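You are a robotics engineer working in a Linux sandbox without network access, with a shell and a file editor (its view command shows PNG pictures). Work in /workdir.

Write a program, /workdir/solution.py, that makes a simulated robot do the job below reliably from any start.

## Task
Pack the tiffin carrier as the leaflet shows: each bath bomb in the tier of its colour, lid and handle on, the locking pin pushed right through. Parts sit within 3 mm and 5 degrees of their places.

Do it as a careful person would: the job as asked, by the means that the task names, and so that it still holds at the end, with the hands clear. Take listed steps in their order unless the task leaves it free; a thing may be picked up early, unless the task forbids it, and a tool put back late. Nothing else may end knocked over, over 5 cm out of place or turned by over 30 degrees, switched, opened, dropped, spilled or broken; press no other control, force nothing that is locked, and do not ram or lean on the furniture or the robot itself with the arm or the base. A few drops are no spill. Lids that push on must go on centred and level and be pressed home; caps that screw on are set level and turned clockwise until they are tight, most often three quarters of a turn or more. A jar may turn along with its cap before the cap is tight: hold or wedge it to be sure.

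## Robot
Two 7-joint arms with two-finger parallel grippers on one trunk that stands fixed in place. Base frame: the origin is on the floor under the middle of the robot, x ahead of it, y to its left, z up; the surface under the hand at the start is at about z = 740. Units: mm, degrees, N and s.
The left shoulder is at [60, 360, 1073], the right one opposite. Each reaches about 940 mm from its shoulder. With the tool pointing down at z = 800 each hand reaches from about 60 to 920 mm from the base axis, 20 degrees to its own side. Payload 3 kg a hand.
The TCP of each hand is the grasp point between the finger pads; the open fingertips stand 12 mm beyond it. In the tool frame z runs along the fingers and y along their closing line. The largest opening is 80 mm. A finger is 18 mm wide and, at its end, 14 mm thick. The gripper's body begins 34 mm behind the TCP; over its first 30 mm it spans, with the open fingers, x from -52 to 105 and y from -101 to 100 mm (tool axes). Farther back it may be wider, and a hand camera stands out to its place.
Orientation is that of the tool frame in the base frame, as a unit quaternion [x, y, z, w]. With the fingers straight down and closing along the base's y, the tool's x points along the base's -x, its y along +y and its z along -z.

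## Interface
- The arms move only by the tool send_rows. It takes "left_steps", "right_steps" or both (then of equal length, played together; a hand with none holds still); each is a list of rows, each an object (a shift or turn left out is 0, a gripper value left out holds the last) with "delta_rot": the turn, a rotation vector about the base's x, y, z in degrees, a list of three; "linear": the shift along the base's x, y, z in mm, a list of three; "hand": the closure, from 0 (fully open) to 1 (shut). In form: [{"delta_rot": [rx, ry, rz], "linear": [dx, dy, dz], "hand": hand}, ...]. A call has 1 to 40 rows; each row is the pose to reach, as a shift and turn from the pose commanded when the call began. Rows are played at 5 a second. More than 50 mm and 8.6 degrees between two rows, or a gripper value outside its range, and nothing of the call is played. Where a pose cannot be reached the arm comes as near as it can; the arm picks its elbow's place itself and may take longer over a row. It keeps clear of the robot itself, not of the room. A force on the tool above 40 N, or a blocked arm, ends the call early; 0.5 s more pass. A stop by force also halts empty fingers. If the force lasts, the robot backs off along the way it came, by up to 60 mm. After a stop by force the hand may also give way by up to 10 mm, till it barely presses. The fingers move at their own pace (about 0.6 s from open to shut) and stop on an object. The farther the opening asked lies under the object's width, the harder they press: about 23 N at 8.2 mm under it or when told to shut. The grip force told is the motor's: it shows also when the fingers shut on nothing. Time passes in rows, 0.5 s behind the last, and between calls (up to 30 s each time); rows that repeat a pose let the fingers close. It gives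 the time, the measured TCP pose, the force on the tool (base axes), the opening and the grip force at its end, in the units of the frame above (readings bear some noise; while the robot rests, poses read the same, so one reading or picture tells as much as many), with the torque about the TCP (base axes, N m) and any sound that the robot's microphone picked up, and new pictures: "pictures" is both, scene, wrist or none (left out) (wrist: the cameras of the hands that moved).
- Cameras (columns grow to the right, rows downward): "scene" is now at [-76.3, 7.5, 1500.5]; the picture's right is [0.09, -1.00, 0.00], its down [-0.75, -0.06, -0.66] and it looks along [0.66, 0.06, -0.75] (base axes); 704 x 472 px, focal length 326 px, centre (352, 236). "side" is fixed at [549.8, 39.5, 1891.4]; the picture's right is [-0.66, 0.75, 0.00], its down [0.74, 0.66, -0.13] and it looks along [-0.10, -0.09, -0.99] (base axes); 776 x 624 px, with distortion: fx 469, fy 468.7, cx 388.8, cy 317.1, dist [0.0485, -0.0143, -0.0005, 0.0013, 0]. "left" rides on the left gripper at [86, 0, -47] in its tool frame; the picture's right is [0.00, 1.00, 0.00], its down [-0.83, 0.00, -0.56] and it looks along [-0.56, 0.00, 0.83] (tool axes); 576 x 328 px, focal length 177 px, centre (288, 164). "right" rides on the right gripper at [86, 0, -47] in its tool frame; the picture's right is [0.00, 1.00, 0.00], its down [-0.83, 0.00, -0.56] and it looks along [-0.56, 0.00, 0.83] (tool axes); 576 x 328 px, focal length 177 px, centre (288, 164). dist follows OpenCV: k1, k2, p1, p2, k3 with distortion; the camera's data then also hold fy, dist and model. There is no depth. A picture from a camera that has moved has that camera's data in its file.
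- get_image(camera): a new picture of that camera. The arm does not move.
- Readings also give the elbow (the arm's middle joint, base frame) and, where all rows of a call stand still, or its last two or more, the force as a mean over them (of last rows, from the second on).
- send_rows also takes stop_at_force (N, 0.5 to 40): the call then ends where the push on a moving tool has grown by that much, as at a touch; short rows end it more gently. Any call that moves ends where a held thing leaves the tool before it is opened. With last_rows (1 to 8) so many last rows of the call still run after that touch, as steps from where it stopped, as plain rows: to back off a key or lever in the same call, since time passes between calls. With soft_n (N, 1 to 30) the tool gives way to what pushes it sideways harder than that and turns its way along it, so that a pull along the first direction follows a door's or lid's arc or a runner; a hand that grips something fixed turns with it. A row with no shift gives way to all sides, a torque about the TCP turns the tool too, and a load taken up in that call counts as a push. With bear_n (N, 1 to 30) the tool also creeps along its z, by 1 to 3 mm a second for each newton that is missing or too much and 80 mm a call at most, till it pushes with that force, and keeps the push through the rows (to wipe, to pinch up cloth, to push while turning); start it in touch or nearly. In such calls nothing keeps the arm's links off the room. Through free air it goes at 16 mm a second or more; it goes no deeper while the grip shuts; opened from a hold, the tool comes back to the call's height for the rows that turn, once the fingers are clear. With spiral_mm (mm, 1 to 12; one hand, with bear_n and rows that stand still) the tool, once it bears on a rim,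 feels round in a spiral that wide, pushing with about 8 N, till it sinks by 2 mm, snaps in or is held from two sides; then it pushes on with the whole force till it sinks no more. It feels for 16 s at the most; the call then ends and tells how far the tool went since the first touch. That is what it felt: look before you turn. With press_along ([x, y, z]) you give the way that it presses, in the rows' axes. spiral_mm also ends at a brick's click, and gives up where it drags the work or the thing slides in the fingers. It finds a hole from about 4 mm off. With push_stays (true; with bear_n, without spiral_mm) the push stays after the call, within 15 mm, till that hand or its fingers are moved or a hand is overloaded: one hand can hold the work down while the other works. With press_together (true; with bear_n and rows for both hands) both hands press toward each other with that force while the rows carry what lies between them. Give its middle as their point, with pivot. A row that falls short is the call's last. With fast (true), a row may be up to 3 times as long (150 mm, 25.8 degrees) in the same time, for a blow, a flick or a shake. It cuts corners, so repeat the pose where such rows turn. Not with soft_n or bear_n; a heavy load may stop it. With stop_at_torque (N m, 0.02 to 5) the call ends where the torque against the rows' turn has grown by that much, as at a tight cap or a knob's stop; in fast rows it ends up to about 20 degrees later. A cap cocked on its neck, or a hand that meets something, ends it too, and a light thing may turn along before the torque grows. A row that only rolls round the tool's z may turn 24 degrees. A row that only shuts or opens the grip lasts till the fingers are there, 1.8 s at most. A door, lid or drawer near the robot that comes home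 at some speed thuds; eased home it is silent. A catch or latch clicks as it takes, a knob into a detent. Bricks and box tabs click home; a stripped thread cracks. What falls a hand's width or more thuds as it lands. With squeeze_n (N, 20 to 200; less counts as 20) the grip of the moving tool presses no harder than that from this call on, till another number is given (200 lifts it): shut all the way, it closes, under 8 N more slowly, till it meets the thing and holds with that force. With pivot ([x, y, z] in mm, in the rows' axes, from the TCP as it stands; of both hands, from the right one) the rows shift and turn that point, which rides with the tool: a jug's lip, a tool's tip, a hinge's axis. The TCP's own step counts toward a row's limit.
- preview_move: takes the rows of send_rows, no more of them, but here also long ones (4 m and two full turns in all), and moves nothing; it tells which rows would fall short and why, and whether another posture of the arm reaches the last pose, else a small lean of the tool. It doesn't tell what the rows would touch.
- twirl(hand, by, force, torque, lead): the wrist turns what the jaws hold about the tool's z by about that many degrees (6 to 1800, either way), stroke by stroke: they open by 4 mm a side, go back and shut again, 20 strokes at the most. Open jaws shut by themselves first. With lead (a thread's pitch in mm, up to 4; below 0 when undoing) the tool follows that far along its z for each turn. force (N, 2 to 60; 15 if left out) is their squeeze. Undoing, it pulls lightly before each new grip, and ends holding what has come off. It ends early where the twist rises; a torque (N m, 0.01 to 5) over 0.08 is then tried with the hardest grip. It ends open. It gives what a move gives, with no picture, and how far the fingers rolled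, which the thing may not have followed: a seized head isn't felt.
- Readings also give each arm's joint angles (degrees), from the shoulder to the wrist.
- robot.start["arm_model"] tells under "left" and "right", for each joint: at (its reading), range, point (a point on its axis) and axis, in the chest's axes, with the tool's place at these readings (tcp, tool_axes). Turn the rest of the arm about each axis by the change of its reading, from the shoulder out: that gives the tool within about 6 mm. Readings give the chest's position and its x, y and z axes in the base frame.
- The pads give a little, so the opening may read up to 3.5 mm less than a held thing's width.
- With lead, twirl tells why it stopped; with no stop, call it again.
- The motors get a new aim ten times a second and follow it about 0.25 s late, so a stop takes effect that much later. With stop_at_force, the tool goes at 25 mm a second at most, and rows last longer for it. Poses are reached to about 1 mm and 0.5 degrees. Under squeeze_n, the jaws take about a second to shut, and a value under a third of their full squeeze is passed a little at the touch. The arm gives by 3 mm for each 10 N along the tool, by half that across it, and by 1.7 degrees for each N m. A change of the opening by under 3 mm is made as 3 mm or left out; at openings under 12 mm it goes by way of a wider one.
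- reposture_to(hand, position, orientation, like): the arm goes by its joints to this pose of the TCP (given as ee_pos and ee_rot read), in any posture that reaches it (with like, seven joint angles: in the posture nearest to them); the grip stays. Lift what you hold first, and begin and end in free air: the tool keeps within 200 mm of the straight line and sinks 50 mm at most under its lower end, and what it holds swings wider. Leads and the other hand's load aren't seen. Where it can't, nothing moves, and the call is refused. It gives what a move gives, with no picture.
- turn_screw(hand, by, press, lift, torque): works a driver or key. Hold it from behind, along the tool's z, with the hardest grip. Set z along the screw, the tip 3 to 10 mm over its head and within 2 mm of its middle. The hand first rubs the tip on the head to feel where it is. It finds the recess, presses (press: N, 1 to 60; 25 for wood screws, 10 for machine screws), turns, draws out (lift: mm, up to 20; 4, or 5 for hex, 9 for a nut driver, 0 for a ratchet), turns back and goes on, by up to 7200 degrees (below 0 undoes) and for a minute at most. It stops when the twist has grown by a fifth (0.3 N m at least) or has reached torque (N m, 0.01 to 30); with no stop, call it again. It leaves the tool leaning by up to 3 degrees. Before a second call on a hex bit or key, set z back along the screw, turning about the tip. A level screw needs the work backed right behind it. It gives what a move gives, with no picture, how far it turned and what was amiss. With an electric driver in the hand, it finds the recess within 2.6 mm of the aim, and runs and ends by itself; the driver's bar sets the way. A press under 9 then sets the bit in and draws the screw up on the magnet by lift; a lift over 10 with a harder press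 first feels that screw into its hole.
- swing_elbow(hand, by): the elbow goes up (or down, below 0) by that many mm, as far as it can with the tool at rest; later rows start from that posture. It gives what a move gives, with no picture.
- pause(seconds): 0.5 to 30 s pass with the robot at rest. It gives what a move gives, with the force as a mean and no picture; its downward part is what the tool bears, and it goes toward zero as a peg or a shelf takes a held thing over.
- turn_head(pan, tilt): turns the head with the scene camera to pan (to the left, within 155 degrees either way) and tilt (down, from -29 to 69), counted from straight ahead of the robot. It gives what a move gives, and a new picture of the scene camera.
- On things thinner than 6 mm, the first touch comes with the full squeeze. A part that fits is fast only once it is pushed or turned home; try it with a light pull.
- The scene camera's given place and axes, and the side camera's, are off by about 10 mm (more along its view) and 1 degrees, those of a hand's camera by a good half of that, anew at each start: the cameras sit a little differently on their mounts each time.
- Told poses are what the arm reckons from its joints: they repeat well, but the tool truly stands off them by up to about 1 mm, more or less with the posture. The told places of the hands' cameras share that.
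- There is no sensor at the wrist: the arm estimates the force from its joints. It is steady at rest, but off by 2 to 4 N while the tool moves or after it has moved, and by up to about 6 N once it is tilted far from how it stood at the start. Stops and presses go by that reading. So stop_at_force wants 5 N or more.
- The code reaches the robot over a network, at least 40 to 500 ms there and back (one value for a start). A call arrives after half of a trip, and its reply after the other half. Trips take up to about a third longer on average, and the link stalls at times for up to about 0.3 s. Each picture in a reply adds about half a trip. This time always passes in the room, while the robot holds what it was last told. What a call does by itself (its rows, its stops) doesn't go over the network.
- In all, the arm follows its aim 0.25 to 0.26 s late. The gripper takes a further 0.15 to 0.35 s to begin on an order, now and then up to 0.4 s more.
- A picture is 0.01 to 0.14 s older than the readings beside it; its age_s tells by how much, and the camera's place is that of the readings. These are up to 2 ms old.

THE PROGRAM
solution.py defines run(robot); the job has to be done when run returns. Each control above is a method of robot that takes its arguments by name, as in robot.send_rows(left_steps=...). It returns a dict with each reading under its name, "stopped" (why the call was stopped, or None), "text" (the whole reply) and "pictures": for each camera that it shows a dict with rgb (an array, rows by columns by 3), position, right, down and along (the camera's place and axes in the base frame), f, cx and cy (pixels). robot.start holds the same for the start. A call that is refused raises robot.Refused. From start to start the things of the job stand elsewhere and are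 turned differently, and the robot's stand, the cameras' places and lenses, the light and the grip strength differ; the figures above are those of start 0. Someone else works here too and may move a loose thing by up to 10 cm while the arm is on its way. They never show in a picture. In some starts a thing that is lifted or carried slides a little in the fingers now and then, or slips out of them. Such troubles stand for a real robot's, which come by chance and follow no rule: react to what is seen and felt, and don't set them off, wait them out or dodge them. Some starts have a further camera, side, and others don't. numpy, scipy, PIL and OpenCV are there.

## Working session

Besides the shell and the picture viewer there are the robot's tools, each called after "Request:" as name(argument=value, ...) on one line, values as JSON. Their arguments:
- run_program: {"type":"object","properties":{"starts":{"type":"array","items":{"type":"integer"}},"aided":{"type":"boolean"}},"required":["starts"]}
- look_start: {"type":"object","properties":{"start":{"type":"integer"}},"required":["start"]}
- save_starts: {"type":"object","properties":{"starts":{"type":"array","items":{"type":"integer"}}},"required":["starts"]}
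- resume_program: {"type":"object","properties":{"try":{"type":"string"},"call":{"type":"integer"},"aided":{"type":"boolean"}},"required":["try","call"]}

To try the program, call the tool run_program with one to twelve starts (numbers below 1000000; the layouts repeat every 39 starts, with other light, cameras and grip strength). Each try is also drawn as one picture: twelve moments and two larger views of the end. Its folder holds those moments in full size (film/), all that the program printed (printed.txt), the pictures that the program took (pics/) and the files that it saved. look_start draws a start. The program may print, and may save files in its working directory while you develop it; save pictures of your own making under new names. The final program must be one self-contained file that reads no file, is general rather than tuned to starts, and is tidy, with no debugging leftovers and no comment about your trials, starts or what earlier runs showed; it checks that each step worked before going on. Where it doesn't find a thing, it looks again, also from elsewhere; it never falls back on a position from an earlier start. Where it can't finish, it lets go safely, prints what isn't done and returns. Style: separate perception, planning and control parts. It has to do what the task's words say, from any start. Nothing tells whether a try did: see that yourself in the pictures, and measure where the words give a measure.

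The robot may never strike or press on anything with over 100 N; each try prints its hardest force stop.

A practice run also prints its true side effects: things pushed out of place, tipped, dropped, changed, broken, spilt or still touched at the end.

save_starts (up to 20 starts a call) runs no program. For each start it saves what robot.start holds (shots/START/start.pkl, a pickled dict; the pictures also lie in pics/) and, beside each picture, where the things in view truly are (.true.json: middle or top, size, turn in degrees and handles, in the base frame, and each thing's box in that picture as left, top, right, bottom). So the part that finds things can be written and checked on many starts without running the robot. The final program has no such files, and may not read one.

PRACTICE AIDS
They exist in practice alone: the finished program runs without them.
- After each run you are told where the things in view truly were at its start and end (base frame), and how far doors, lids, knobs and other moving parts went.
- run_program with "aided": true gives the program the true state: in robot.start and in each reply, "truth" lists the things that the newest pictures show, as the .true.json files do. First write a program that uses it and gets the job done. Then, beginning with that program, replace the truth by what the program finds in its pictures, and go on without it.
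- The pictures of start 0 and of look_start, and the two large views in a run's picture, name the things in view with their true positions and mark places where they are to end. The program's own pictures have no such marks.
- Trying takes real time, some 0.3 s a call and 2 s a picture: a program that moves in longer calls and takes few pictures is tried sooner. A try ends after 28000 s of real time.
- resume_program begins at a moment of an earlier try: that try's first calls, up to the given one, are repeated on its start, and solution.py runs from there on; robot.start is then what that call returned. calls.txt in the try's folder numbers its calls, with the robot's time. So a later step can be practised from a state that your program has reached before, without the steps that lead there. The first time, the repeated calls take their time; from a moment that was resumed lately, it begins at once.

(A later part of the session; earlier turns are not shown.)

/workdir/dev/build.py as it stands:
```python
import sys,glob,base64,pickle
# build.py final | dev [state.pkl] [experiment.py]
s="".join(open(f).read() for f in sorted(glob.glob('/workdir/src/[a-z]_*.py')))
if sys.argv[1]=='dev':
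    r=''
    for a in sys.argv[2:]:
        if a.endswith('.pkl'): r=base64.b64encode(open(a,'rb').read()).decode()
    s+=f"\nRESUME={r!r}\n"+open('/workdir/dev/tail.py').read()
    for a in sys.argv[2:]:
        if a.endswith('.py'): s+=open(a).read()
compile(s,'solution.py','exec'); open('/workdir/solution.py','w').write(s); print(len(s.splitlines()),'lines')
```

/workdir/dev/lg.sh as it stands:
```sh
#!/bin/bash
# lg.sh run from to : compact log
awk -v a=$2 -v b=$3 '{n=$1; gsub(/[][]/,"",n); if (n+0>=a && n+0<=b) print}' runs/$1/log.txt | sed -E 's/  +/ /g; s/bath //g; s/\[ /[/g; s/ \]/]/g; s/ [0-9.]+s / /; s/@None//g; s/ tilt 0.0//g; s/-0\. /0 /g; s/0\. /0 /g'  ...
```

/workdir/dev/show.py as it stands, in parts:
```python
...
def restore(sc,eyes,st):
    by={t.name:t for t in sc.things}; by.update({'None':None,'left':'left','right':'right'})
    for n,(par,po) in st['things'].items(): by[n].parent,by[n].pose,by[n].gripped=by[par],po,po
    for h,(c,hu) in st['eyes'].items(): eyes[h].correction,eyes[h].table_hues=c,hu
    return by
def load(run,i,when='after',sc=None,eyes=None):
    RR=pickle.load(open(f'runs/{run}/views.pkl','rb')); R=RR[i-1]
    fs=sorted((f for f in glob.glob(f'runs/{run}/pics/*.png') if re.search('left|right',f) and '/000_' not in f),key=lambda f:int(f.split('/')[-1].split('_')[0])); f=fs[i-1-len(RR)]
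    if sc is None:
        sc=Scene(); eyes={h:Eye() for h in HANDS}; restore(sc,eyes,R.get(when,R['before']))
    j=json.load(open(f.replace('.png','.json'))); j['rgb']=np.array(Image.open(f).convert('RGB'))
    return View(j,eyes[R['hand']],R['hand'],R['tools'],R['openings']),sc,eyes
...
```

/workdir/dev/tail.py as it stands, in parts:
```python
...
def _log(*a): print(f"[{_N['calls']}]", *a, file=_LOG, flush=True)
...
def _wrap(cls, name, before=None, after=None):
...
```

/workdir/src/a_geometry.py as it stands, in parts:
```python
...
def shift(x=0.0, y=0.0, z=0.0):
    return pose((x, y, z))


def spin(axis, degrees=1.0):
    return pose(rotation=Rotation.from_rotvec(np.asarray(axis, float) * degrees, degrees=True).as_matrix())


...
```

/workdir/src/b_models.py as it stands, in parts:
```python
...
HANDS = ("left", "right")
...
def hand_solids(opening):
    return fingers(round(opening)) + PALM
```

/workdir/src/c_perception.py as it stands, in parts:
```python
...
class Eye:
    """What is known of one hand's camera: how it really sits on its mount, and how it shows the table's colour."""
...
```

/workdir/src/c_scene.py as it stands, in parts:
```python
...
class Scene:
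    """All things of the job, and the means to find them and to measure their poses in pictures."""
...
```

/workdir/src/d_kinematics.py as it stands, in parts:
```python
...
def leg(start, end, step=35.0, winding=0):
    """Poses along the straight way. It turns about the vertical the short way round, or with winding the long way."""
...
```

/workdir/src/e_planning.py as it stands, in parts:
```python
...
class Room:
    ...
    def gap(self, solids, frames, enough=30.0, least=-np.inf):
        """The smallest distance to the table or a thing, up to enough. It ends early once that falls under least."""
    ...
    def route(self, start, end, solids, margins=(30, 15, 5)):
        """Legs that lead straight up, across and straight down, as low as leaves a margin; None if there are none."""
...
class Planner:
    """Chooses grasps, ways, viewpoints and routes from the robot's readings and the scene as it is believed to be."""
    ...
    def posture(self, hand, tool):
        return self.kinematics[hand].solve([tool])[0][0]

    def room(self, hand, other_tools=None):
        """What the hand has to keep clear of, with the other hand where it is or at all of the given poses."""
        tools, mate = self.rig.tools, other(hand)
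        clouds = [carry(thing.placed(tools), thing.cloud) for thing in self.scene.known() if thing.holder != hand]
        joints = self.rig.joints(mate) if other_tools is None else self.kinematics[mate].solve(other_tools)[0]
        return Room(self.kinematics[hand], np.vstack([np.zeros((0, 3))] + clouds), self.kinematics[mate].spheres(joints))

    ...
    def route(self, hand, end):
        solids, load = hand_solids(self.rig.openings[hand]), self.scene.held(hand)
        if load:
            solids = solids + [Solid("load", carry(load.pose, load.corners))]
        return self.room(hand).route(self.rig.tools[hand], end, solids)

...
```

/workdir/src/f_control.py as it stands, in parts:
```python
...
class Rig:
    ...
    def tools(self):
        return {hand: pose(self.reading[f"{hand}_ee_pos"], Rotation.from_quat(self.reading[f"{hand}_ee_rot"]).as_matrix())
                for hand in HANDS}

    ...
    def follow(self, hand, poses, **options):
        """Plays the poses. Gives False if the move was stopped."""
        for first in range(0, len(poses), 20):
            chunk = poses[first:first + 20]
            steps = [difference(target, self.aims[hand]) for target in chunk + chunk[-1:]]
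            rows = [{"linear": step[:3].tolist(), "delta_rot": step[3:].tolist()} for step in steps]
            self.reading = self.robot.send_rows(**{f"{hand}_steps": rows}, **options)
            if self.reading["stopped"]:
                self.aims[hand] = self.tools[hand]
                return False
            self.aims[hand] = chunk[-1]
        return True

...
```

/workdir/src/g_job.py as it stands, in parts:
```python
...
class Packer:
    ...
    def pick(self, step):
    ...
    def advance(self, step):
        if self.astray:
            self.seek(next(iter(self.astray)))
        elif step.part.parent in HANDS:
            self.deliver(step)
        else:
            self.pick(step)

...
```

```bash
cd /workdir && cat > dev/t_route.py <<'E'
exec(open('/workdir/dev/show.py').read().split("if __name__")[0])
class FakeRig:
    def __init__(s,st,tools,openings):
        s.tools,s.openings,s.arm_model=tools,openings,st['model']; s.reading={'chest position':st['chest'][0],'chest axes':st['chest'][1]}
    def joints(s,h): return s.pl.posture(h,s.tools[h])
def fake(st,tools,openings):
    sc=Scene(); eyes={h:Eye() for h in HANDS}; restore(sc,eyes,st); rig=FakeRig(st,tools,openings); rig.pl=Planner(rig,sc); return sc,rig,rig.pl
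if 't_route' in sys.argv[0]:
    st=pickle.load(open('runs/018_start0/state149.pkl','rb'))
    v=pickle.load(open('runs/018_start0/views.pkl','rb'))[35]; w=pickle.load(open('runs/020_start0/views.pkl','rb'))
    sc,rig,pl=fake(st,v['tools'],dict(left=62.4,right=80))
    for end in (w[0]['tools']['left'],):
        legs=pl.route('left',end)
        for l in legs: print(len(l),l[0][:3,3],l[-1][:3,3])
        r=pl.room('left')
        for l in legs: print([round(r.gap(hand_solids(62),[p]),1) for p in l])
    print(r.gap(hand_solids(62),[v['tools']['left']]))
E
python dev/t_route.py
```

```text
5 [603.4  49.5 877. ] [603.4  49.5 997. ]
10 [588.31  25.37 983.25] [ 452.5 -191.8  859.5]
2 [ 452.5 -191.8  839.5] [ 452.5 -191.8  819.5]
[np.float64(18.4), np.float64(28.5), np.float64(30.0), np.float64(30.0), np.float64(30.0)]
[np.float64(30.0), np.float64(30.0), np.float64(30.0), np.float64(30.0), np.float64(30.0), np.float64(30.0), np.float64(30.0), np.float64(30.0), np.float64(30.0), np.float64(30.0)]
[np.float64(30.0), np.float64(30.0)]
15.454362289713515
```

```bash
cd /workdir && diff <(cat src/[a-z]_*.py) <(sed '/^RESUME=/,$d' runs/020_start0/solution.py); diff <(sed '/^RESUME=/,$d' runs/018_start0/solution.py) <(sed '/^RESUME=/,$d' runs/020_start0/solution.py); python - <<'E'
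import re,base64,pickle,numpy as np
np.set_printoptions(suppress=True,precision=1,linewidth=200)
s=open('runs/020_start0/solution.py').read()
st=pickle.loads(base64.b64decode(re.search(r"RESUME='(.*)'",s).group(1)))
for n,(p,po) in st['things'].items(): print(n,p,None if po is None else po[:3,3])
print(st['calls'])
E
```

```text
1463a1464
> 
259c259
<     grasps = [Grasp(from_above(Z * (BOMB_TOP - 7 + FINGER_REACH), yaw), 47.5, 62, 3.1, 0) for yaw in range(0, 360, 20)]
---
>     grasps = [Grasp(from_above(Z * (BOMB_TOP - 9.5 + FINGER_REACH), yaw), 47.5, 62, 3.1, 0) for yaw in range(0, 360, 20)]
267c267
<     grasps = [Grasp(from_above((0, side * 42.2, TIER_RIM - 7 + FINGER_REACH), yaw), 3.5, 16, 9, 0)
---
>     grasps = [Grasp(from_above((0, side * 42.2, TIER_RIM - 6.7 + FINGER_REACH), yaw), 3.5, 16, 9, 0)
858c858
< Step = namedtuple("Step", "part target ways tolerance watched", defaults=(0.8, False))
---
> Step = namedtuple("Step", "part target ways free tolerance watched", defaults=(False,))
860c860,861
< target's frame. At each stop it is aligned within the tolerance; if the step is watched, with the other hand's camera."""
---
> target's frame. At the first stops it is still free, and is aligned within the tolerance; from there the target
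> guides it. A watched step needs the other hand's camera."""
873,874c874,875
<         sinking = [shift(z=height) for height in (entry, entry - 18, seat + TIER_FOOT + 3, seat)]
<         return Step(part, scene.frame, ways_along(part, *([shift(0, y, entry)] + sinking for y in (58, -58))))
---
>         sinking = [shift(z=height) for height in (entry, entry - 15, seat)]
>         return Step(part, scene.frame, ways_along(part, *([shift(0, y, entry)] + sinking for y in (58, -58))), 2, 1.5)
878,879c879,880
<         lowering = [shift(z=height) for height in (TIER_RIM + 8, TIER_FLOOR + 5, TIER_FLOOR + 1)]
<         steps += [Step(bomb, tier, ways_along(bomb, lowering)), stacking(tier, level)]
---
>         lowering = [shift(z=height) for height in (TIER_RIM + 6, TIER_FLOOR + 1)]
>         steps += [Step(bomb, tier, ways_along(bomb, lowering), 1, 1.2), stacking(tier, level)]
884,885c885,886
<                     Step(scene.handle, scene.frame, ways_along(scene.handle, capping), 0.6),
<                     Step(scene.pin, scene.handle, ways_along(scene.pin, *threading), 0.6, True)]
---
>                     Step(scene.handle, scene.frame, ways_along(scene.handle, capping), 2, 1.0),
>                     Step(scene.pin, scene.handle, ways_along(scene.pin, *threading), 2, 0.8, True)]
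1092c1093
<                     yield Step(part, None, ways_along(part, [shift(z=height) @ placed for height in (LIFT, 4, 0)]), 1.5)
---
>                     yield Step(part, None, ways_along(part, [shift(z=height) @ placed for height in (LIFT, 0)]), 1, 3)
1246c1247,1251
<         self.rig.travel(hand, legs)
---
>         try:
>             self.rig.travel(hand, legs)
>         finally:
>             if self.scene.held(hand):
>                 self.check_hold(self.scene.held(hand))
1355a1361,1366
>     def astray_from(self, step, stop, hands):
>         """Measures the held part and its target in the same pictures. Gives how far the part is from a stop."""
>         self.check_hold(step.part)
>         self.measure([self.rig.view(hand) for hand in hands], [thing for thing in step[:2] if thing])
>         return offset(step.part, self.placed(step.part), self.planner.goal(step, stop))
> 
1357d1367
<         """Brings the held part to a stop, by pictures that show it together with its target."""
1359,1363c1369,1370
<         for _ in range(5):
<             self.check_hold(part)
<             self.measure([rig.view(hand) for hand in hands], [part, step.target] if step.target else [part])
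<             goal = self.planner.goal(step, stop)
<             if offset(part, self.placed(part), goal) < step.tolerance:
---
>         for leeway in (1, 1, 1.2, 1.5, 2, 2):
>             if self.astray_from(step, stop, hands) < step.tolerance * leeway:
1366,1367c1373,1375
<             if not rig.slide(part.parent, goal @ inv(part.pose), GUARD):
<                 raise Trouble(f"the {part} is caught")
---
>             if not rig.slide(part.parent, self.planner.goal(step, stop) @ inv(part.pose), GUARD):
>                 break
>         raise Trouble(f"the {part} can't be aligned")
1381a1390,1408
>     def insert(self, step, way, hands):
>         """Takes the held part along its way. If it catches on something, it is taken back to the first stop."""
>         part, hand, rig, passed = step.part, step.part.parent, self.rig, []
>         try:
>             for index, stop in enumerate(way):
>                 goal = self.planner.goal(step, stop)
>                 if index:
>                     passed.append(rig.aims[hand])
>                     guided = goal @ inv(self.planner.goal(step, way[index - 1])) @ rig.aims[hand]
>                     rig.slide(hand, goal @ inv(part.pose) if index < step.free else guided, GUARD)
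>                 if index < step.free:
>                     self.align(step, stop, hands)
>                 elif self.astray_from(step, stop, hands) > 4:
>                     raise Trouble(f"the {part} is caught")
>         except Trouble:
>             for tool in passed[::-1] if part.parent == hand else ():
>                 rig.slide(hand, tool, 2 * GUARD)
>             raise
> 
1384,1388c1411
< 
<         def tool_at(stop):
<             return self.planner.goal(step, stop) @ inv(part.pose)
< 
<         self.visit(hand, tool_at(way[0]))
---
>         self.visit(hand, self.planner.goal(step, way[0]) @ inv(part.pose))
1390,1394c1413
<         for stop, following in zip(way, way[1:]):
<             self.align(step, stop, hands)
<             if not rig.slide(hand, tool_at(following), GUARD) and following is not way[-1]:
<                 raise Trouble(f"the {part} is caught")
<         self.measure([rig.view(hand) for hand in hands], [part, step.target] if step.target else [part])
---
>         self.insert(step, way, hands)
1403c1422
<         self.measure([rig.view(hand) for hand in hands], [part, step.target] if step.target else [part])
---
>         self.measure([rig.view(hand) for hand in hands], [thing for thing in step[:2] if thing])
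1430,1431c1449,1457
<             while not self.done(step):
<                 self.advance(step)
---
>             for _ in range(8):
>                 if self.done(step):
>                     break
>                 try:
>                     self.advance(step)
>                 except Trouble as trouble:
>                     pass
>             else:
>                 raise Trouble("gave up")
green tier frame [0.3 0.9 5.7]
yellow tier None [525.7 248.7 740. ]
pink tier None [652.3 246.5 740. ]
blue tier None [540.2 417.2 740. ]
green bath bomb green tier [ 0.  -0.3  8.5]
yellow bath bomb None [ 452.5 -192.2  740. ]
pink bath bomb None [386.  -89.5 740. ]
blue bath bomb None [531.4 -38.9 740. ]
lid None [ 536.6 -354.6  740. ]
frame None [644.9  48.1 740. ]
handle None [ 593.4 -155.2  747.7]
locking pin None [ 561.4 -214.8  761.8]
handle rest None [ 573.5 -158.2  740. ]
leaflet None [775.4 136.  740. ]
149
```

```bash
cd /workdir && cat >> dev/tail.py <<'E'
_wrap(Planner, "route", after=lambda s, r, t, h, e: r and _log("    route", h, s.rig.tools[h][:3, 3].round(), *[l[-1][:3, 3].round() for l in r]))
E
cat > dev/x1.py <<'E'
def experiment(p):
    print(p.rig.tools['left'][:3,3], p.rig.openings)
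    st=p.steps[2]
    p.pick(st)
    print([t for t in _N['truth'] if 'green' in t['name']] if 0 else '')
E
python dev/build.py dev runs/018_start0/state149.pkl dev/x1.py
```

```text
1545 lines
```

Request:
resume_program(try="018_start0", call=149, aided=true)

```text
start 0: the program ran to its end; ended at 263 s after 11 calls; force stops 0; side effects: tk bomb yellow is still touched; picture: runs/021_start0/film.png
truly, at the start (base frame, mm): tiffin frame middle [644.0, 48.0, 834.0], turned 86.0 degrees; green tier middle [724.0, 439.0, 759.0], turned -61.0 degrees; green bath bomb middle [449.0, -9.0, 751.0], turned -10.0 degrees; yellow tier middle [525.0, 249.0, 759.0], turned -100.0 degrees; yellow bath bomb middle [452.0, -192.0, 751.0], turned 158.0 degrees; pink tier middle [652.0, 247.0, 759.0], turned 175.0 degrees; pink bath bomb middle [386.0, -90.0, 751.0], turned -137.0 degrees; blue tier middle [539.0, 418.0, 759.0], turned -142.0 degrees; blue bath bomb middle [531.0, -39.0, 751.0], turned -112.0 degrees; tiffin lid middle [536.0, -355.0, 755.0], turned 97.0 degrees; tiffin handle middle [593.0, -155.0, 786.0], turned -79.0 degrees; locking pin middle [552.0, -167.0, 763.0], turned -79.0 degrees; handle rest middle [574.0, -159.0, 752.0], turned -79.0 degrees; leaflet middle [869.0, 126.0, 873.0], turned -97.0 degrees
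truly, at the end (base frame, mm): tiffin frame middle [638.0, 47.0, 834.0], turned 76.0 degrees; green tier middle [650.0, 45.0, 769.0], turned -91.0 degrees; green bath bomb middle [642.0, 51.0, 767.0], turned -14.0 degrees; yellow tier middle [525.0, 249.0, 759.0], turned -100.0 degrees; yellow bath bomb middle [453.0, -193.0, 785.0], turned 159.0 degrees; pink tier middle [652.0, 247.0, 759.0], turned 175.0 degrees; pink bath bomb middle [386.0, -90.0, 751.0], turned -137.0 degrees; blue tier middle [539.0, 418.0, 759.0], turned -142.0 degrees; blue bath bomb middle [531.0, -39.0, 751.0], turned -112.0 degrees; tiffin lid middle [536.0, -355.0, 755.0], turned 97.0 degrees; tiffin handle middle [593.0, -155.0, 786.0], turned -79.0 degrees; locking pin middle [552.0, -167.0, 763.0], turned -79.0 degrees; handle rest middle [574.0, -159.0, 752.0], turned -79.0 degrees
[602.7  49.  983.4] {'left': 13.2, 'right': 79.9}

calls 160 pics 4 troubles []
```

```bash
cd /workdir && python - <<'E'
import re
p='src/f_control.py'; s=open(p).read()
s=s.replace('''        """Plays the poses. Gives False if the move was stopped."""
''','''        """Plays the poses. Gives False if the move was stopped."""
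        poses = leg(self.aims[hand], poses[0]) + poses[1:]
''')
open(p,'w').write(s)
p='src/g_job.py'; s=open(p).read()
s=s.replace("for _ in range(8):\n                if self.done","for _ in range(6):\n                if self.done")
open(p,'w').write(s)
E
python dev/build.py dev
```

```text
1541 lines
```

Request:
run_program(starts=[0], aided=true)

```text
start 0: the program ran to its end; ended at 583 s after 352 calls; force stops 0; side effects: none; picture: runs/022_start0/film.png
truly, at the start (base frame, mm): tiffin frame middle [644.0, 48.0, 834.0], turned 86.0 degrees; green tier middle [724.0, 439.0, 759.0], turned -61.0 degrees; green bath bomb middle [449.0, -9.0, 751.0], turned -10.0 degrees; yellow tier middle [525.0, 249.0, 759.0], turned -100.0 degrees; yellow bath bomb middle [452.0, -192.0, 751.0], turned 158.0 degrees; pink tier middle [652.0, 247.0, 759.0], turned 175.0 degrees; pink bath bomb middle [386.0, -90.0, 751.0], turned -137.0 degrees; blue tier middle [539.0, 418.0, 759.0], turned -142.0 degrees; blue bath bomb middle [531.0, -39.0, 751.0], turned -112.0 degrees; tiffin lid middle [536.0, -355.0, 755.0], turned 97.0 degrees; tiffin handle middle [593.0, -155.0, 786.0], turned -79.0 degrees; locking pin middle [552.0, -167.0, 763.0], turned -79.0 degrees; handle rest middle [574.0, -159.0, 752.0], turned -79.0 degrees; leaflet middle [869.0, 126.0, 873.0], turned -97.0 degrees
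truly, at the end (base frame, mm): tiffin frame middle [643.0, 47.0, 834.0], turned 85.0 degrees; green tier middle [643.0, 48.0, 765.0], turned -95.0 degrees; green bath bomb middle [643.0, 48.0, 764.0], turned -44.0 degrees; yellow tier middle [643.0, 48.0, 799.0], turned -95.0 degrees; yellow bath bomb middle [643.0, 47.0, 798.0], turned 162.0 degrees; pink tier middle [643.0, 48.0, 833.0], turned 85.0 degrees; pink bath bomb middle [642.0, 47.0, 832.0], turned 114.0 degrees; blue tier middle [643.0, 47.0, 867.0], turned -94.0 degrees; blue bath bomb middle [642.0, 47.0, 866.0], turned -54.0 degrees; tiffin lid middle [643.0, 47.0, 895.0], turned 119.0 degrees; tiffin handle middle [643.0, 47.0, 942.0], turned -95.0 degrees; locking pin middle [552.0, -167.0, 763.0], turned -79.0 degrees; leaflet middle [869.0, 126.0, 873.0], turned -97.0 degrees; handle rest middle [574.0, -159.0, 752.0], turned -79.0 degrees
EXC <run_path>.Trouble: gave up
calls 352 pics 121 troubles ['296:the lid is caught', '323:the handle has moved', '352:no hand can take the handle', '352:no hand can take the handle', '352:no hand can take the handle', '352:gave up']
```

```bash
cd /workdir; dev/lg.sh 022_start0 60 1000 'slide True\|route\| go \|cpu $\|align\|grip' 170 | head -150
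```

```text
[64] pic [21] green bomb [450.1 -9. 740.] yaw 97.4 sup 0.93/62
[66] pic [22] green bomb [450.3 -8.3 740.] yaw 97.8 sup 0.86/73
[68] pic [23] green bomb [450.1 -8.1 740.] yaw 98.8 sup 0.82/84
[71] pic [24] green bomb@left slip [0.1 0.7 0 0.8 0.6 0.] sup 0.81/64
[71] ADVANCE green bomb left []
[75] pic [25] green bomb@left slip [0.1 0.7 0 0.8 0.6 0.] sup 0.79/24 | green tier [724. 438.8 740.] yaw 118.2 sup 0.87/109
[75] left [-1. 0 -0.2 -0.1 0.1 0.]
[77] pic [26] green bomb@left slip [0.1 0.7 0 0.8 0.6 0.] sup 0.00/0 | green tier [724. 439. 740.] yaw 118.1 sup 0.74/150
[84] pic [27] green bomb@green tier [-0.5 -0.5 8.1] yaw -19.9 tilt 0.3 sup 0.00/0 | green tier [724.5 438.7 740.] yaw 118.9 sup 0.89/144
[84] cpu [0.7 0.3]
[84] ADVANCE green tier None []
[87] pic [28] green tier [724.7 438.3 740.] yaw 119.0 sup 0.86/127
[89] pic [29] green tier [724.4 438.3 740.] yaw 118.9 sup 0.86/135
[91] pic [30] green tier [724.3 438.3 740.] yaw 119.0 sup 0.80/148
[94] pic [31] green tier@left slip [-0.4 -0.1 1.1 0.9 -0.4 0.5] sup 0.85/131
[94] ADVANCE green tier left []
[99] pic [32] green tier@left slip [-0.6 0.4 1.1 1.5 -0.5 0.3] sup 0.89/132 | frame [644.9 46.7 740.] yaw -94.1 sup 0.84/104
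[99] left [0 -0.3 0.6 -0.2 -0.6 -0.3]
[101] pic [33] green tier@left slip [-0.4 0.6 1.6 1.4 -0.6 0.5] sup 0.87/118 | frame [644.8 47.4 740.] yaw -93.5 sup 0.78/90
[103] pic [34] green tier@left slip [-0.6 0.5 2.1 1.3 -0.6 0.5] sup 0.90/120 | frame [644.8 47.4 740.] yaw -93.5 sup 0.87/87
[103] left [-0.6 -0.3 0.2 -0.1 0.4 0.]
[105] pic [35] green tier@left slip [-0.8 0.5 2. 1.2 -0.6 0.6] sup 0.87/108 | frame [644.9 47.1 740.] yaw -93.5 sup 0.77/87
[107] pic [36] green tier@left slip [-1.2 0.6 3.1 0.3 -0.6 0.5] sup 0.78/73 | frame [644.9 47.5 740.] yaw -92.7 sup 0.62/131
[110] pic [37] green tier@frame [0.6 1.8 4.9] yaw 179.5 tilt 1.0 sup 0.89/71 | frame [644. 48.1 740.] yaw -93.3 sup 0.77/224
[110] cpu [2.1 1.2]
[110] ADVANCE yellow bomb None []
[115] pic [38] yellow bomb [453.3 -192.3 740.] yaw -120.9 sup 0.88/63
[117] pic [39] yellow bomb [453.5 -192.4 740.] yaw -119.4 sup 0.82/73
[119] pic [40] yellow bomb [453.7 -192.3 740.] yaw -118.7 sup 0.78/83
[122] pic [41] yellow bomb@left slip [-0.5 0.2 -0.4 -0.7 0.8 0.] sup 0.88/61
[122] ADVANCE yellow bomb left []
[126] pic [42] yellow bomb@left slip [-0.5 0.2 -0.4 -0.7 0.8 0.] sup 0.77/25 | yellow tier [525.6 248.5 740.] yaw 79.7 sup 0.79/94
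[126] left [-0.9 -0.1 0.2 0.2 0.1 0.1]
[128] pic [43] yellow bomb@left slip [-0.5 0.2 -0.4 -0.7 0.8 0.] sup 0.00/0 | yellow tier [525.6 249.1 740.] yaw 78.7 sup 0.61/131
[133] pic [44] yellow bomb@yellow tier [-0.4 -0.8 8.2] yaw 160.9 tilt 0.3 sup 0.00/0 | yellow tier [526. 248.5 740.] yaw 80.1 sup 0.79/128
[133] cpu [0.9 0.3]
[133] ADVANCE yellow tier None []
[136] pic [45] yellow tier [526.2 248.2 740.] yaw 80.4 sup 0.83/112
[138] pic [46] yellow tier [526. 248.8 740.] yaw 80.3 sup 0.83/116
[140] pic [47] yellow tier [525.7 248.8 740.] yaw 80.1 sup 0.69/119
[144] pic [48] yellow tier@left slip [-0.6 0 3.3 -0.2 -0.4 0.8] sup 0.72/95
[144] ADVANCE yellow tier left []
[150] pic [49] yellow tier@left slip [-1.5 0.8 2.1 1.3 -0.7 -0.1] sup 0.86/106 | frame [644.7 47.3 740.] yaw -93.9 sup 0.84/167
[152] pic [50] yellow tier@left slip [-1.1 0.7 2.3 1.1 -0.7 -0.] sup 0.88/107 | frame [644.5 47.4 740.] yaw -93.8 sup 0.77/167
[152] left [0.9 0.1 0.7 0.4 -0.3 -0.]
[154] pic [51] yellow tier@left slip [-1.1 0.4 1.5 1.5 -0.4 0.1] sup 0.78/89 | frame [643.7 48.1 740.] yaw -93.8 sup 0.70/110
[154] left [0.4 0.5 -0.5 0 -0.7 0.1]
[156] pic [52] yellow tier@left slip [-1. 0.1 2.1 1. -1. -0.4] sup 0.81/88 | frame [643.6 48.2 740.] yaw -93.6 sup 0.67/112
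[158] pic [53] yellow tier@left slip [-1. 0.1 3.2 -0.1 -1. -0.1] sup 0.69/81 | frame [643.6 48.5 740.] yaw -92.9 sup 0.59/136
[161] pic [54] yellow tier@frame [0.1 0.7 39.5] yaw 178.9 tilt 0.8 sup 0.86/79 | frame [643.5 48.5 740.] yaw -93.0 sup 0.75/243
[161] cpu [0.8 1.4]
[161] ADVANCE pink bomb None []
[166] pic [55] pink bomb [386.8 -90.1 740.] yaw 91.8 sup 0.87/62
[168] pic [56] pink bomb [386.1 -89.6 740.] yaw 92.5 sup 0.88/73
[170] pic [57] pink bomb [386.6 -89.9 740.] yaw 92.7 sup 0.82/82
[173] pic [58] pink bomb@left slip [0.2 -0.3 0.4 -0.1 0.7 -0.1] sup 0.86/61
[173] ADVANCE pink bomb left []
[177] pic [59] pink bomb@left slip [0.2 -0.3 0.4 -0.1 0.7 -0.1] sup 0.82/23 | pink tier [652.3 246.8 740.] yaw -4.5 sup 0.77/110
[177] left [-0.4 0.4 0.3 0.2 -0.1 -0.1]
[179] pic [60] pink bomb@left slip [0.2 -0.3 0.4 -0.1 0.7 -0.1] sup 0.00/0 | pink tier [652.3 246.9 740.] yaw -5.1 sup 0.70/155
[186] pic [61] pink bomb@pink tier [0.1 -0.4 8.1] yaw 80.7 tilt 0.3 sup 0.00/0 | pink tier [652.4 246.8 740.] yaw -4.7 sup 0.80/147
[186] cpu [0.4 0.3]
[186] ADVANCE pink tier None []
[189] pic [62] pink tier [652.6 246.8 740.] yaw -4.8 sup 0.82/131
[191] pic [63] pink tier [652.5 246.8 740.] yaw -4.8 sup 0.77/140
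[193] pic [64] pink tier [652.4 247.1 740.] yaw -4.7 sup 0.71/155
[196] pic [65] pink tier@left slip [-0.5 -0.1 0.3 -0.4 0.6 0.1] sup 0.75/141
[196] ADVANCE pink tier left []
[200] pic [66] pink tier@left slip [-0.6 0.3 0 -0.9 0.4 -0.1] sup 0.73/129 | frame [643.4 47.6 740.] yaw -95.3 sup 0.60/121
[202] pic [67] pink tier@left slip [-0.6 0.5 1. -0.6 0.9 0.] sup 0.68/131 | frame [643.3 47.6 740.] yaw -95.6 sup 0.60/124
[202] left [-0.5 -0.9 0 -0.6 -0.2 -0.4]
[204] pic [68] pink tier@left slip [-0.4 0 0.7 -1.1 0.5 0.] sup 0.77/128 | frame [643.3 48. 740.] yaw -95.3 sup 0.62/93
[204] left [0.2 1. -0.5 0.3 0.4 -0.1]
[206] pic [69] pink tier@left slip [-0.6 0.1 0.8 -0.9 0.7 -0.2] sup 0.71/117 | frame [643.1 47.6 740.] yaw -95.7 sup 0.52/103
[208] pic [70] pink tier@left slip [-0.8 -0.6 2. -0.1 0.7 -0.] sup 0.62/73 | frame [643.5 48.1 740.] yaw -96.7 sup 0.51/208
[211] pic [71] pink tier@frame [-0.1 0.2 73.5] yaw -0.6 tilt 0.7 sup 0.67/94 | frame [643.9 47.1 740.] yaw -95.2 sup 0.66/248
[211] cpu [0.4 0.9]
[211] ADVANCE blue bomb None []
[216] pic [72] blue bomb [532.3 -39. 740.] yaw -88.8 sup 0.88/62
[218] pic [73] blue bomb [532.4 -39.4 740.] yaw -90.1 sup 0.83/73
[220] pic [74] blue bomb [532.3 -39. 740.] yaw -92.4 sup 0.76/82
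[224] pic [75] blue bomb@left slip [0 0 -0.4 0.5 1.5 -0.] sup 0.75/64
[224] ADVANCE blue bomb left []
[231] pic [76] blue bomb@left slip [0 0 -0.4 0.5 1.5 -0.] sup 0.72/24 | blue tier [539.6 417.9 740.] yaw 37.6 sup 0.68/109
[233] pic [77] blue bomb@left slip [0 0 -0.4 0.5 1.5 -0.] sup 0.72/24 | blue tier [539.7 418. 740.] yaw 37.6 sup 0.65/112
[233] left [0.7 0.2 -0.2 -0.3 -0.1 -0.2]
[235] pic [78] blue bomb@left slip [0 0 -0.4 0.5 1.5 -0.] sup 0.00/0 | blue tier [539.4 417.8 740.] yaw 37.2 sup 0.63/151
[240] pic [79] blue bomb@blue tier [-0.5 0.1 8.5] yaw -119.4 tilt 0.1 sup 0.00/0 | blue tier [538.7 417. 740.] yaw 38.2 sup 0.75/144
[240] cpu [0.7 0.1]
[240] ADVANCE blue tier None []
[243] pic [80] blue tier [539.3 416.8 740.] yaw 39.1 sup 0.76/130
[245] pic [81] blue tier [539.3 417.3 740.] yaw 38.6 sup 0.70/142
[247] pic [82] blue tier [539.6 417.3 740.] yaw 38.6 sup 0.65/154
[250] pic [83] blue tier@left slip [-1.2 0.5 0.8 -1.4 0.2 1.1] sup 0.70/140
[250] ADVANCE blue tier left []
[255] pic [84] blue tier@left slip [-0.9 -0.2 0.8 -2. -0.1 0.6] sup 0.66/141 | frame [643.4 47.1 740.] yaw -95.7 sup 0.57/162
[257] pic [85] blue tier@left slip [-0.9 0.2 0.9 -2. 0 0.7] sup 0.64/141 | frame [643.4 47.1 740.] yaw -95.7 sup 0.62/156
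[257] left [0 -0.8 0.1 -0.4 -0.1 0.3]
[259] pic [86] blue tier@left slip [-1.2 -0.3 1.1 -1.8 -0.1 0.7] sup 0.54/129 | frame [643.8 47.1 740.] yaw -94.6 sup 0.52/140
[261] pic [87] blue tier@left slip [-1.1 -0.2 1.1 -2. 0.1 0.8] sup 0.57/128 | frame [643.5 47.2 740.] yaw -94.4 sup 0.53/134
[261] left [0.1 -0.6 0.5 -0.3 0.3 0.3]
[263] pic [88] blue tier@left slip [-1.6 -0.1 1.1 -2.2 0.1 0.9] sup 0.59/117 | frame [643.6 47.3 740.] yaw -95.0 sup 0.50/148
[265] pic [89] blue tier@left slip [-1.3 0 0.9 -2. 0.1 1.] sup 0.66/101 | frame [643.7 47.5 740.] yaw -95.3 sup 0.53/225
[268] pic [90] blue tier@frame [-0.9 -0.1 107.9] yaw 179.9 tilt 0.4 sup 0.75/110 | frame [643.6 47.1 740.] yaw -95.0 sup 0.66/249
[268] cpu [1. 0.5]
[268] ADVANCE lid None []
[274] pic [91] lid [536.6 -354.2 740.] yaw 21.8 sup 0.73/125
[276] pic [92] lid [536.6 -354.1 740.] yaw 22.0 sup 0.64/136
[278] pic [93] lid [536.4 -354.6 740.] yaw 22.3 sup 0.63/130
[282] pic [94] lid@right slip [0.4 0.1 -0.7 -0.1 0.4 -0.] sup 0.82/111
[282] ADVANCE lid right []
[286] pic [95] lid@right slip [-0.3 0 0.6 -0.9 0 -0.1] sup 0.86/75 | frame [643. 46.8 740.] yaw -94.7 sup 0.63/246
[288] pic [96] lid@right slip [-0.2 0.2 0.4 -0.6 -0.2 -0.1] sup 0.80/75 | frame [642.8 46.6 740.] yaw -94.8 sup 0.61/244
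[288] left [-0.3 -0.2 0.3 0.1 0 0.1]
[290] pic [97] lid@right slip [-0.2 -0.3 0.7 -1.4 0.1 -0.] sup 0.65/75 | frame [642.8 46.8 740.] yaw -95.2 sup 0.49/187
[292] pic [98] lid@right slip [-0.7 -0.2 1. -1.3 -0.4 0.] sup 0.69/73 | frame [643.1 47. 740.] yaw -95.2 sup 0.56/179
[294] pic [99] lid@right slip [-0.1 0 0.7 -1.5 -0.1 0.] sup 0.69/76 | frame [643. 46.8 740.] yaw -95.6 sup 0.50/176
[294] left [0 0.3 -0.6 0.2 0.1 0.]
[296] pic [100] lid@right slip [2.5 0.1 -0.7 0.3 -1.9 -0.1] sup 0.64/78 | frame [643. 46.9 740.] yaw -95.3 sup 0.60/203
[296] TROUBLE the lid is caught
[298] ADVANCE lid right []
[302] pic [101] lid@right slip [-0.4 0 0.4 -0.9 0.1 -0.1] sup 0.79/75 | frame [643.1 47.1 740.] yaw -94.8 sup 0.66/231
[304] pic [102] lid@right slip [0 -0.1 0.8 -0.9 0.1 -0.1] sup 0.81/74 | frame [642.9 46.6 740.] yaw -94.8 sup 0.61/245
[304] left [-0.2 0.1 -0.1 0 -0.5 0.2]
[306] pic [103] lid@right slip [-0.6 0.3 1.1 -1.2 -0.4 0.] sup 0.68/76 | frame [642.9 47. 740.] yaw -95.2 sup 0.50/188
[306] left [0.4 -0.3 0.7 -0.6 -0.5 -0.2]
[308] pic [104] lid@right slip [2.3 -1. -0.3 -0.8 -1.7 -0.1] sup 0.55/73 | frame [642.8 46.6 740.] yaw -95.3 sup 0.53/218
[310] pic [105] lid@right slip [-0.9 -0.2 1.1 -1.2 -0.4 0.] sup 0.84/71 | frame [643.1 46.9 740.] yaw -95.3 sup 0.55/255
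[313] pic [106] lid@frame [0.6 -0.3 140.7] yaw 140.3 tilt 0.8 sup 0.88/101 | frame [642.7 47. 740.] yaw -94.7 sup 0.67/255
[313] cpu [1.3 0.8]
[313] ADVANCE handle None []
[318] pic [107] handle [593.7 -154.4 746.6] yaw 100.9 tilt 0.6 sup 0.86/112
[320] pic [108] handle [593.7 -155.4 747.3] yaw 100.8 tilt 1.1 sup 0.78/131
[322] pic [109] handle [594.4 -157.3 748.4] yaw 100.5 tilt 1.7 sup 0.67/151
[323] TROUBLE the handle has moved
[323] ADVANCE handle None []
[326] pic [110] handle [593.3 -154.7 747.3] yaw 101.0 tilt 0.5 sup 0.82/124
[328] pic [111] handle [593.6 -154.8 747.2] yaw 100.7 tilt 0.9 sup 0.82/131
[330] pic [112] handle [593.6 -155.3 748.1] yaw 100.7 tilt 0.9 sup 0.67/150
[333] pic [113] handle@right slip [0.8 -0.1 -0.7 0.1 1. -0.1] sup 0.75/118
[333] ADVANCE handle right []
[337] pic [114] handle@right slip [0.6 0 -0.6 -0.4 0.2 -0.2] sup 0.75/86 | frame [643. 47. 740.] yaw -94.6 sup 0.59/185
[339] pic [115] handle@right slip [0.9 0 -0.9 -0.4 -0.1 -0.2] sup 0.80/91 | frame [643. 47. 740.] yaw -94.6 sup 0.64/179
[339] left [0 -0.6 -0.1 -0.6 0 0.3]
[341] pic [116] handle@right slip [0.4 0.1 -0.7 -0.5 0.4 -0.3] sup 0.77/94 | frame [642.9 47.2 740.] yaw -94.4 sup 0.60/190
[343] pic [117] handle@right slip [0.8 0.1 -0.5 -0.2 0.1 -0.] sup 0.81/92 | frame [643.2 46.9 740.] yaw -94.4 sup 0.64/194
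[345] pic [118] handle@right slip [0.8 -0.2 -0.8 -0.2 0 -0.2] sup 0.74/92 | frame [643.2 47. 740.] yaw -94.5 sup 0.61/188
[345] left [-0.2 0.3 -0.7 0 0.1 -0.]
[347] pic [119] handle@right slip [0.8 -0.3 -1. -0.3 0.3 0.2] sup 0.73/93 | frame [643.3 47.1 740.] yaw -94.5 sup 0.60/185
[349] pic [120] handle@right slip [0.8 -0.2 -1. -0.3 0.2 0.2] sup 0.73/98 | frame [642.9 47. 740.] yaw -94.5 sup 0.63/197
```

```bash
cd /workdir && dev/lg.sh 022_start0 349 1000 'route' 170 | head -20; python dev/show.py 022_start0 100:lid,frame 109:handle 120:handle,frame 121:handle,frame sc=3 cols=2
```

```text
[349] pic [120] handle@right slip [0.8 -0.2 -1. -0.3 0.2 0.2] sup 0.73/98 | frame [642.9 47. 740.] yaw -94.5 sup 0.63/197
[350] grip right 27.1 -> 27.0 0.1
[352] pic [121] handle@frame [1.5 0.3 163.] yaw -179.4 tilt 2.1 sup 0.85/105 | frame [643.1 47.1 740.] yaw -95.3 sup 0.68/252
[352] cpu [2.6 2.2]
[352] ADVANCE handle frame []
[352] TROUBLE no hand can take the handle
[352] ADVANCE handle frame []
[352] TROUBLE no hand can take the handle
[352] ADVANCE handle frame []
[352] TROUBLE no hand can take the handle
[352] TROUBLE gave up
[352] File "solution.py", line 1537, in run File "solution.py", line 1458, in work
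```

View /workdir/dev/m0.png

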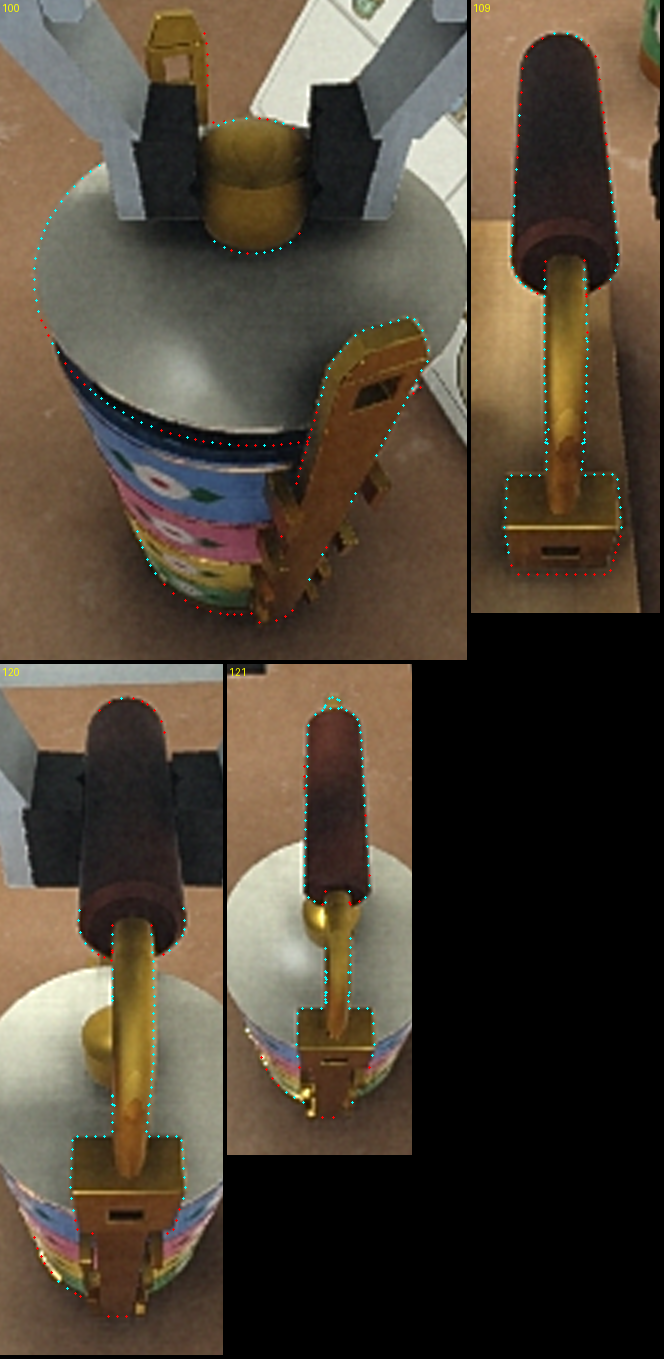

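```bash
cd /workdir && grep -o 'cpu [0-9]*s\|survey [0-9]*s' runs/022_start0/log.txt | tr -dc '0-9\n' | paste -sd+ | bc; cat > dev/x1.py <<'E'
def experiment(p):
    print(p.rig.tools['right'][:3,3], p.rig.openings)
    sc=p.scene; sc.handle.pose=shift(z=164.5)@spin(Z,180)
    st=p.steps[-1]
    p.advance(st); p.advance(st)
E
python dev/build.py dev runs/022_start0/state352.pkl dev/x1.py
```

```text
1546 lines
bash: bc: command not found
```

Request:
resume_program(try="022_start0", call=352, aided=true)

```text
start 0: the program ran to its end; ended at 648 s after 55 calls; force stops 0; side effects: tk pin is still touched; picture: runs/023_start0/film.png
truly, at the start (base frame, mm): tiffin frame middle [644.0, 48.0, 834.0], turned 86.0 degrees; green tier middle [724.0, 439.0, 759.0], turned -61.0 degrees; green bath bomb middle [449.0, -9.0, 751.0], turned -10.0 degrees; yellow tier middle [525.0, 249.0, 759.0], turned -100.0 degrees; yellow bath bomb middle [452.0, -192.0, 751.0], turned 158.0 degrees; pink tier middle [652.0, 247.0, 759.0], turned 175.0 degrees; pink bath bomb middle [386.0, -90.0, 751.0], turned -137.0 degrees; blue tier middle [539.0, 418.0, 759.0], turned -142.0 degrees; blue bath bomb middle [531.0, -39.0, 751.0], turned -112.0 degrees; tiffin lid middle [536.0, -355.0, 755.0], turned 97.0 degrees; tiffin handle middle [593.0, -155.0, 786.0], turned -79.0 degrees; locking pin middle [552.0, -167.0, 763.0], turned -79.0 degrees; handle rest middle [574.0, -159.0, 752.0], turned -79.0 degrees; leaflet middle [869.0, 126.0, 873.0], turned -97.0 degrees
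truly, at the end (base frame, mm): tiffin frame middle [643.0, 47.0, 834.0], turned 85.0 degrees; green tier middle [643.0, 48.0, 765.0], turned -94.0 degrees; green bath bomb middle [643.0, 48.0, 764.0], turned -44.0 degrees; yellow tier middle [643.0, 48.0, 799.0], turned -95.0 degrees; yellow bath bomb middle [643.0, 48.0, 798.0], turned 162.0 degrees; pink tier middle [643.0, 48.0, 833.0], turned 85.0 degrees; pink bath bomb middle [642.0, 47.0, 832.0], turned 114.0 degrees; blue tier middle [643.0, 47.0, 867.0], turned -94.0 degrees; blue bath bomb middle [642.0, 47.0, 866.0], turned -54.0 degrees; tiffin lid middle [643.0, 47.0, 895.0], turned 119.0 degrees; tiffin handle middle [644.0, 47.0, 942.0], turned -95.0 degrees; locking pin middle [631.0, -90.0, 919.0], turned -94.0 degrees; handle rest middle [574.0, -159.0, 752.0], turned -79.0 degrees; leaflet middle [869.0, 126.0, 873.0], turned -97.0 degrees
[ 643.1   47.8 1029.1] {'left': 12.4, 'right': 27.0}
EXC <run_path>.Trouble: the locking pin is caught
calls 407 pics 24 troubles ['405:the locking pin is caught']
```

```bash
cd /workdir; dev/lg.sh 023_start0 349 1000 'route' 200 | head -60
```

```text
[352] ADVANCE locking pin None []
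[353] grip right 28 -> 27.0 0.1
[360] go right [572. -267. 806.] [1.1 0.4] [1 30 -2 122 58 57 33] dq 15.0
[361] pic [1] locking pin [560.8 -215.3 762.7] yaw 101.3 tilt 0.9 sup 0.79/95
[362] slide True miss [0.1 -0.2 -1.1 0 0.3 -0.1] F [0.1 2.2 1.1]
[363] pic [2] locking pin [560.8 -215.4 764.6] yaw 101.2 tilt 1.1 sup 0.74/122
[364] slide True miss [0.2 -0.3 -0.5 -0.4 -0.1 -0.1] F [1.2 1. 0.2]
[365] pic [3] locking pin [560.8 -215.2 763.5] yaw 101.0 tilt 1.1 sup 0.86/143
[366] slide True miss [0.3 0.1 -0.7 0 0 -0.2] F [0.5 1.5 1.7]
[367] grip right 0 -> 13.8 23.1
[369] pic [4] locking pin@right slip [-0.1 -0.1 0.2 -0.2 0 0.1] sup 0.91/121
[369] cpu 
[369] ADVANCE locking pin right []
[371] go right [625. -152. 923.] [0.6 0.2] [9 19 3 121 65 47 57] dq 6.0
[372] grip left 80 -> 79.9 0.2
[376] go left [456. 11. 1035.] [0.4 0.6] [-24 -24 69 145 -4 17 47] dq 63.0
[376] align [-186. 0 12.5]
[378] pic [5, 6] locking pin@right slip [0.9 -0.1 -0.2 -0.5 -0.4 0.3] sup 0.72/158 | handle@frame [0.3 0.7 165.1] yaw -179.9 tilt 0.4 sup 0.49/114
[379] slide True miss [0.1 -0.1 -0.1 0 0 0.3] F [0.5 3. -0.4]
[381] pic [7, 8] locking pin@right slip [0.5 -0.3 0.4 -0.5 -1.1 0.3] sup 0.75/154 | handle@frame [0.3 0.8 165.1] yaw -179.9 tilt 0.3 sup 0.48/114
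[382] slide True miss [0.1 0.5 -0.2 0 -0.2 -0.] F [-0.7 2.3 2.]
[384] pic [9, 10] locking pin@right slip [0.8 -0.1 0.6 -0.3 -0.2 0.2] sup 0.73/158 | handle@frame [0.3 1. 165.1] yaw -179.9 tilt 0.3 sup 0.49/115
[385] slide True miss [0.1 -0.1 -0.2 -0.1 0.4 -0.3] F [-0.6 2. 1.1]
[387] pic [11, 12] locking pin@right slip [0.4 -0.5 0.2 -0.5 -0.2 0.4] sup 0.75/157 | handle@frame [0.2 0.8 165.1] yaw -180.0 tilt 0.3 sup 0.49/114
[387] left [0.1 0.4 -0.3 0 0.5 -0.2]
[388] slide True miss [-0.7 0.1 0.4 0.1 0.1 -0.1] F [-0.6 1.8 0.8]
[388] align [-175. 0 12.5]
[390] pic [13, 14] locking pin@right slip [0.3 -0.6 0.9 -0.5 -3.2 0.3] sup 0.70/152 | handle@frame [0.3 0.8 165.1] yaw 180.0 tilt 0.6 sup 0.52/117
[391] slide True miss [0.3 -0.7 0 -0.1 0.1 -0.3] F [-1.4 1.1 0.3]
[393] pic [15, 16] locking pin@right slip [0.1 -0.1 0.5 -0.5 -2.1 0.3] sup 0.71/152 | handle@frame [0.4 0.9 165.1] yaw -179.8 tilt 0.7 sup 0.53/117
[394] slide True miss [0.2 0.3 -0.2 -0.1 0 0.3] F [-0.3 0.4 1.]
[396] pic [17, 18] locking pin@right slip [-0.2 -0.3 1. -0.4 -3.9 0.2] sup 0.73/152 | handle@frame [0.2 0.9 165.1] yaw -179.9 tilt 0.7 sup 0.52/121
[397] slide True miss [0.2 0.1 0.2 0.2 0 0.2] F [-2.1 0.6 1.2]
[399] pic [19, 20] locking pin@right slip [-0.6 0 1.1 -0.5 -5.1 0.2] sup 0.76/147 | handle@frame [0.3 1.1 165.] yaw -179.8 tilt 0.5 sup 0.50/120
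[400] slide True miss [-0.5 -0.5 0 -0.1 -0.2 -0.3] F [0.2 1.7 1.1]
[402] pic [21, 22] locking pin@right slip [-0.7 -0.1 1.2 -0.6 -5.3 0.3] sup 0.68/147 | handle@frame [0.3 1.1 165.1] yaw -179.9 tilt 0.6 sup 0.52/121
[402] left [-0.8 -0.6 0.5 0 -0.4 -0.3]
[403] slide True miss [-0.1 1.3 -0.2 -0.3 -0.2 -0.2] F [-0.1 -1.5 1.5]
[405] pic [23, 24] locking pin@right slip [-1.7 -0.1 1.6 -0.2 -7.1 0.1] sup 0.72/131 | handle@frame [-9.1 -0.2 167.8] yaw -179.1 tilt 2.3 sup 0.48/121
[405] TROUBLE the locking pin is caught
[406] slide True miss [0.3 -0.2 -0.1 -0.1 -0.1 -0.1] F [1.3 2.3 1.4]
[407] slide True miss [-0.1 -0.6 -0.2 -0.2 0.2 -0.4] F [0.7 3.9 1.3]
[407] File "solution.py", line 1443, in advance File "solution.py", line 1430, in deliver File "solution.py", line 1414, in place File "solution.py", line 1404, in insert
```

```bash
cd /workdir && python dev/show.py 023_start0 11:pin,handle 12:pin,handle 21:pin,handle 22:pin,handle 23:pin,handle 24:pin,handle sc=3 cols=2
```

```text
(no output)
```

View /workdir/dev/m0.png

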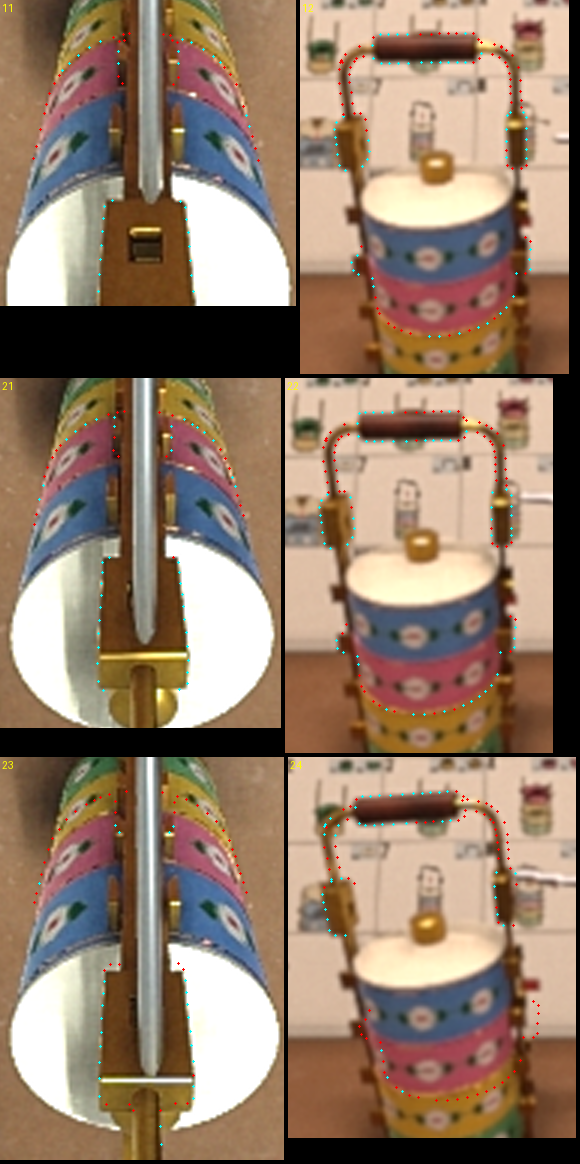

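```bash
cd /workdir && python dev/show.py 023_start0 4:locking 11:locking 13:locking 21:locking 12:locking 14:locking 22:locking sc=3 cols=4 gain=1
```

```text
(no output)
```

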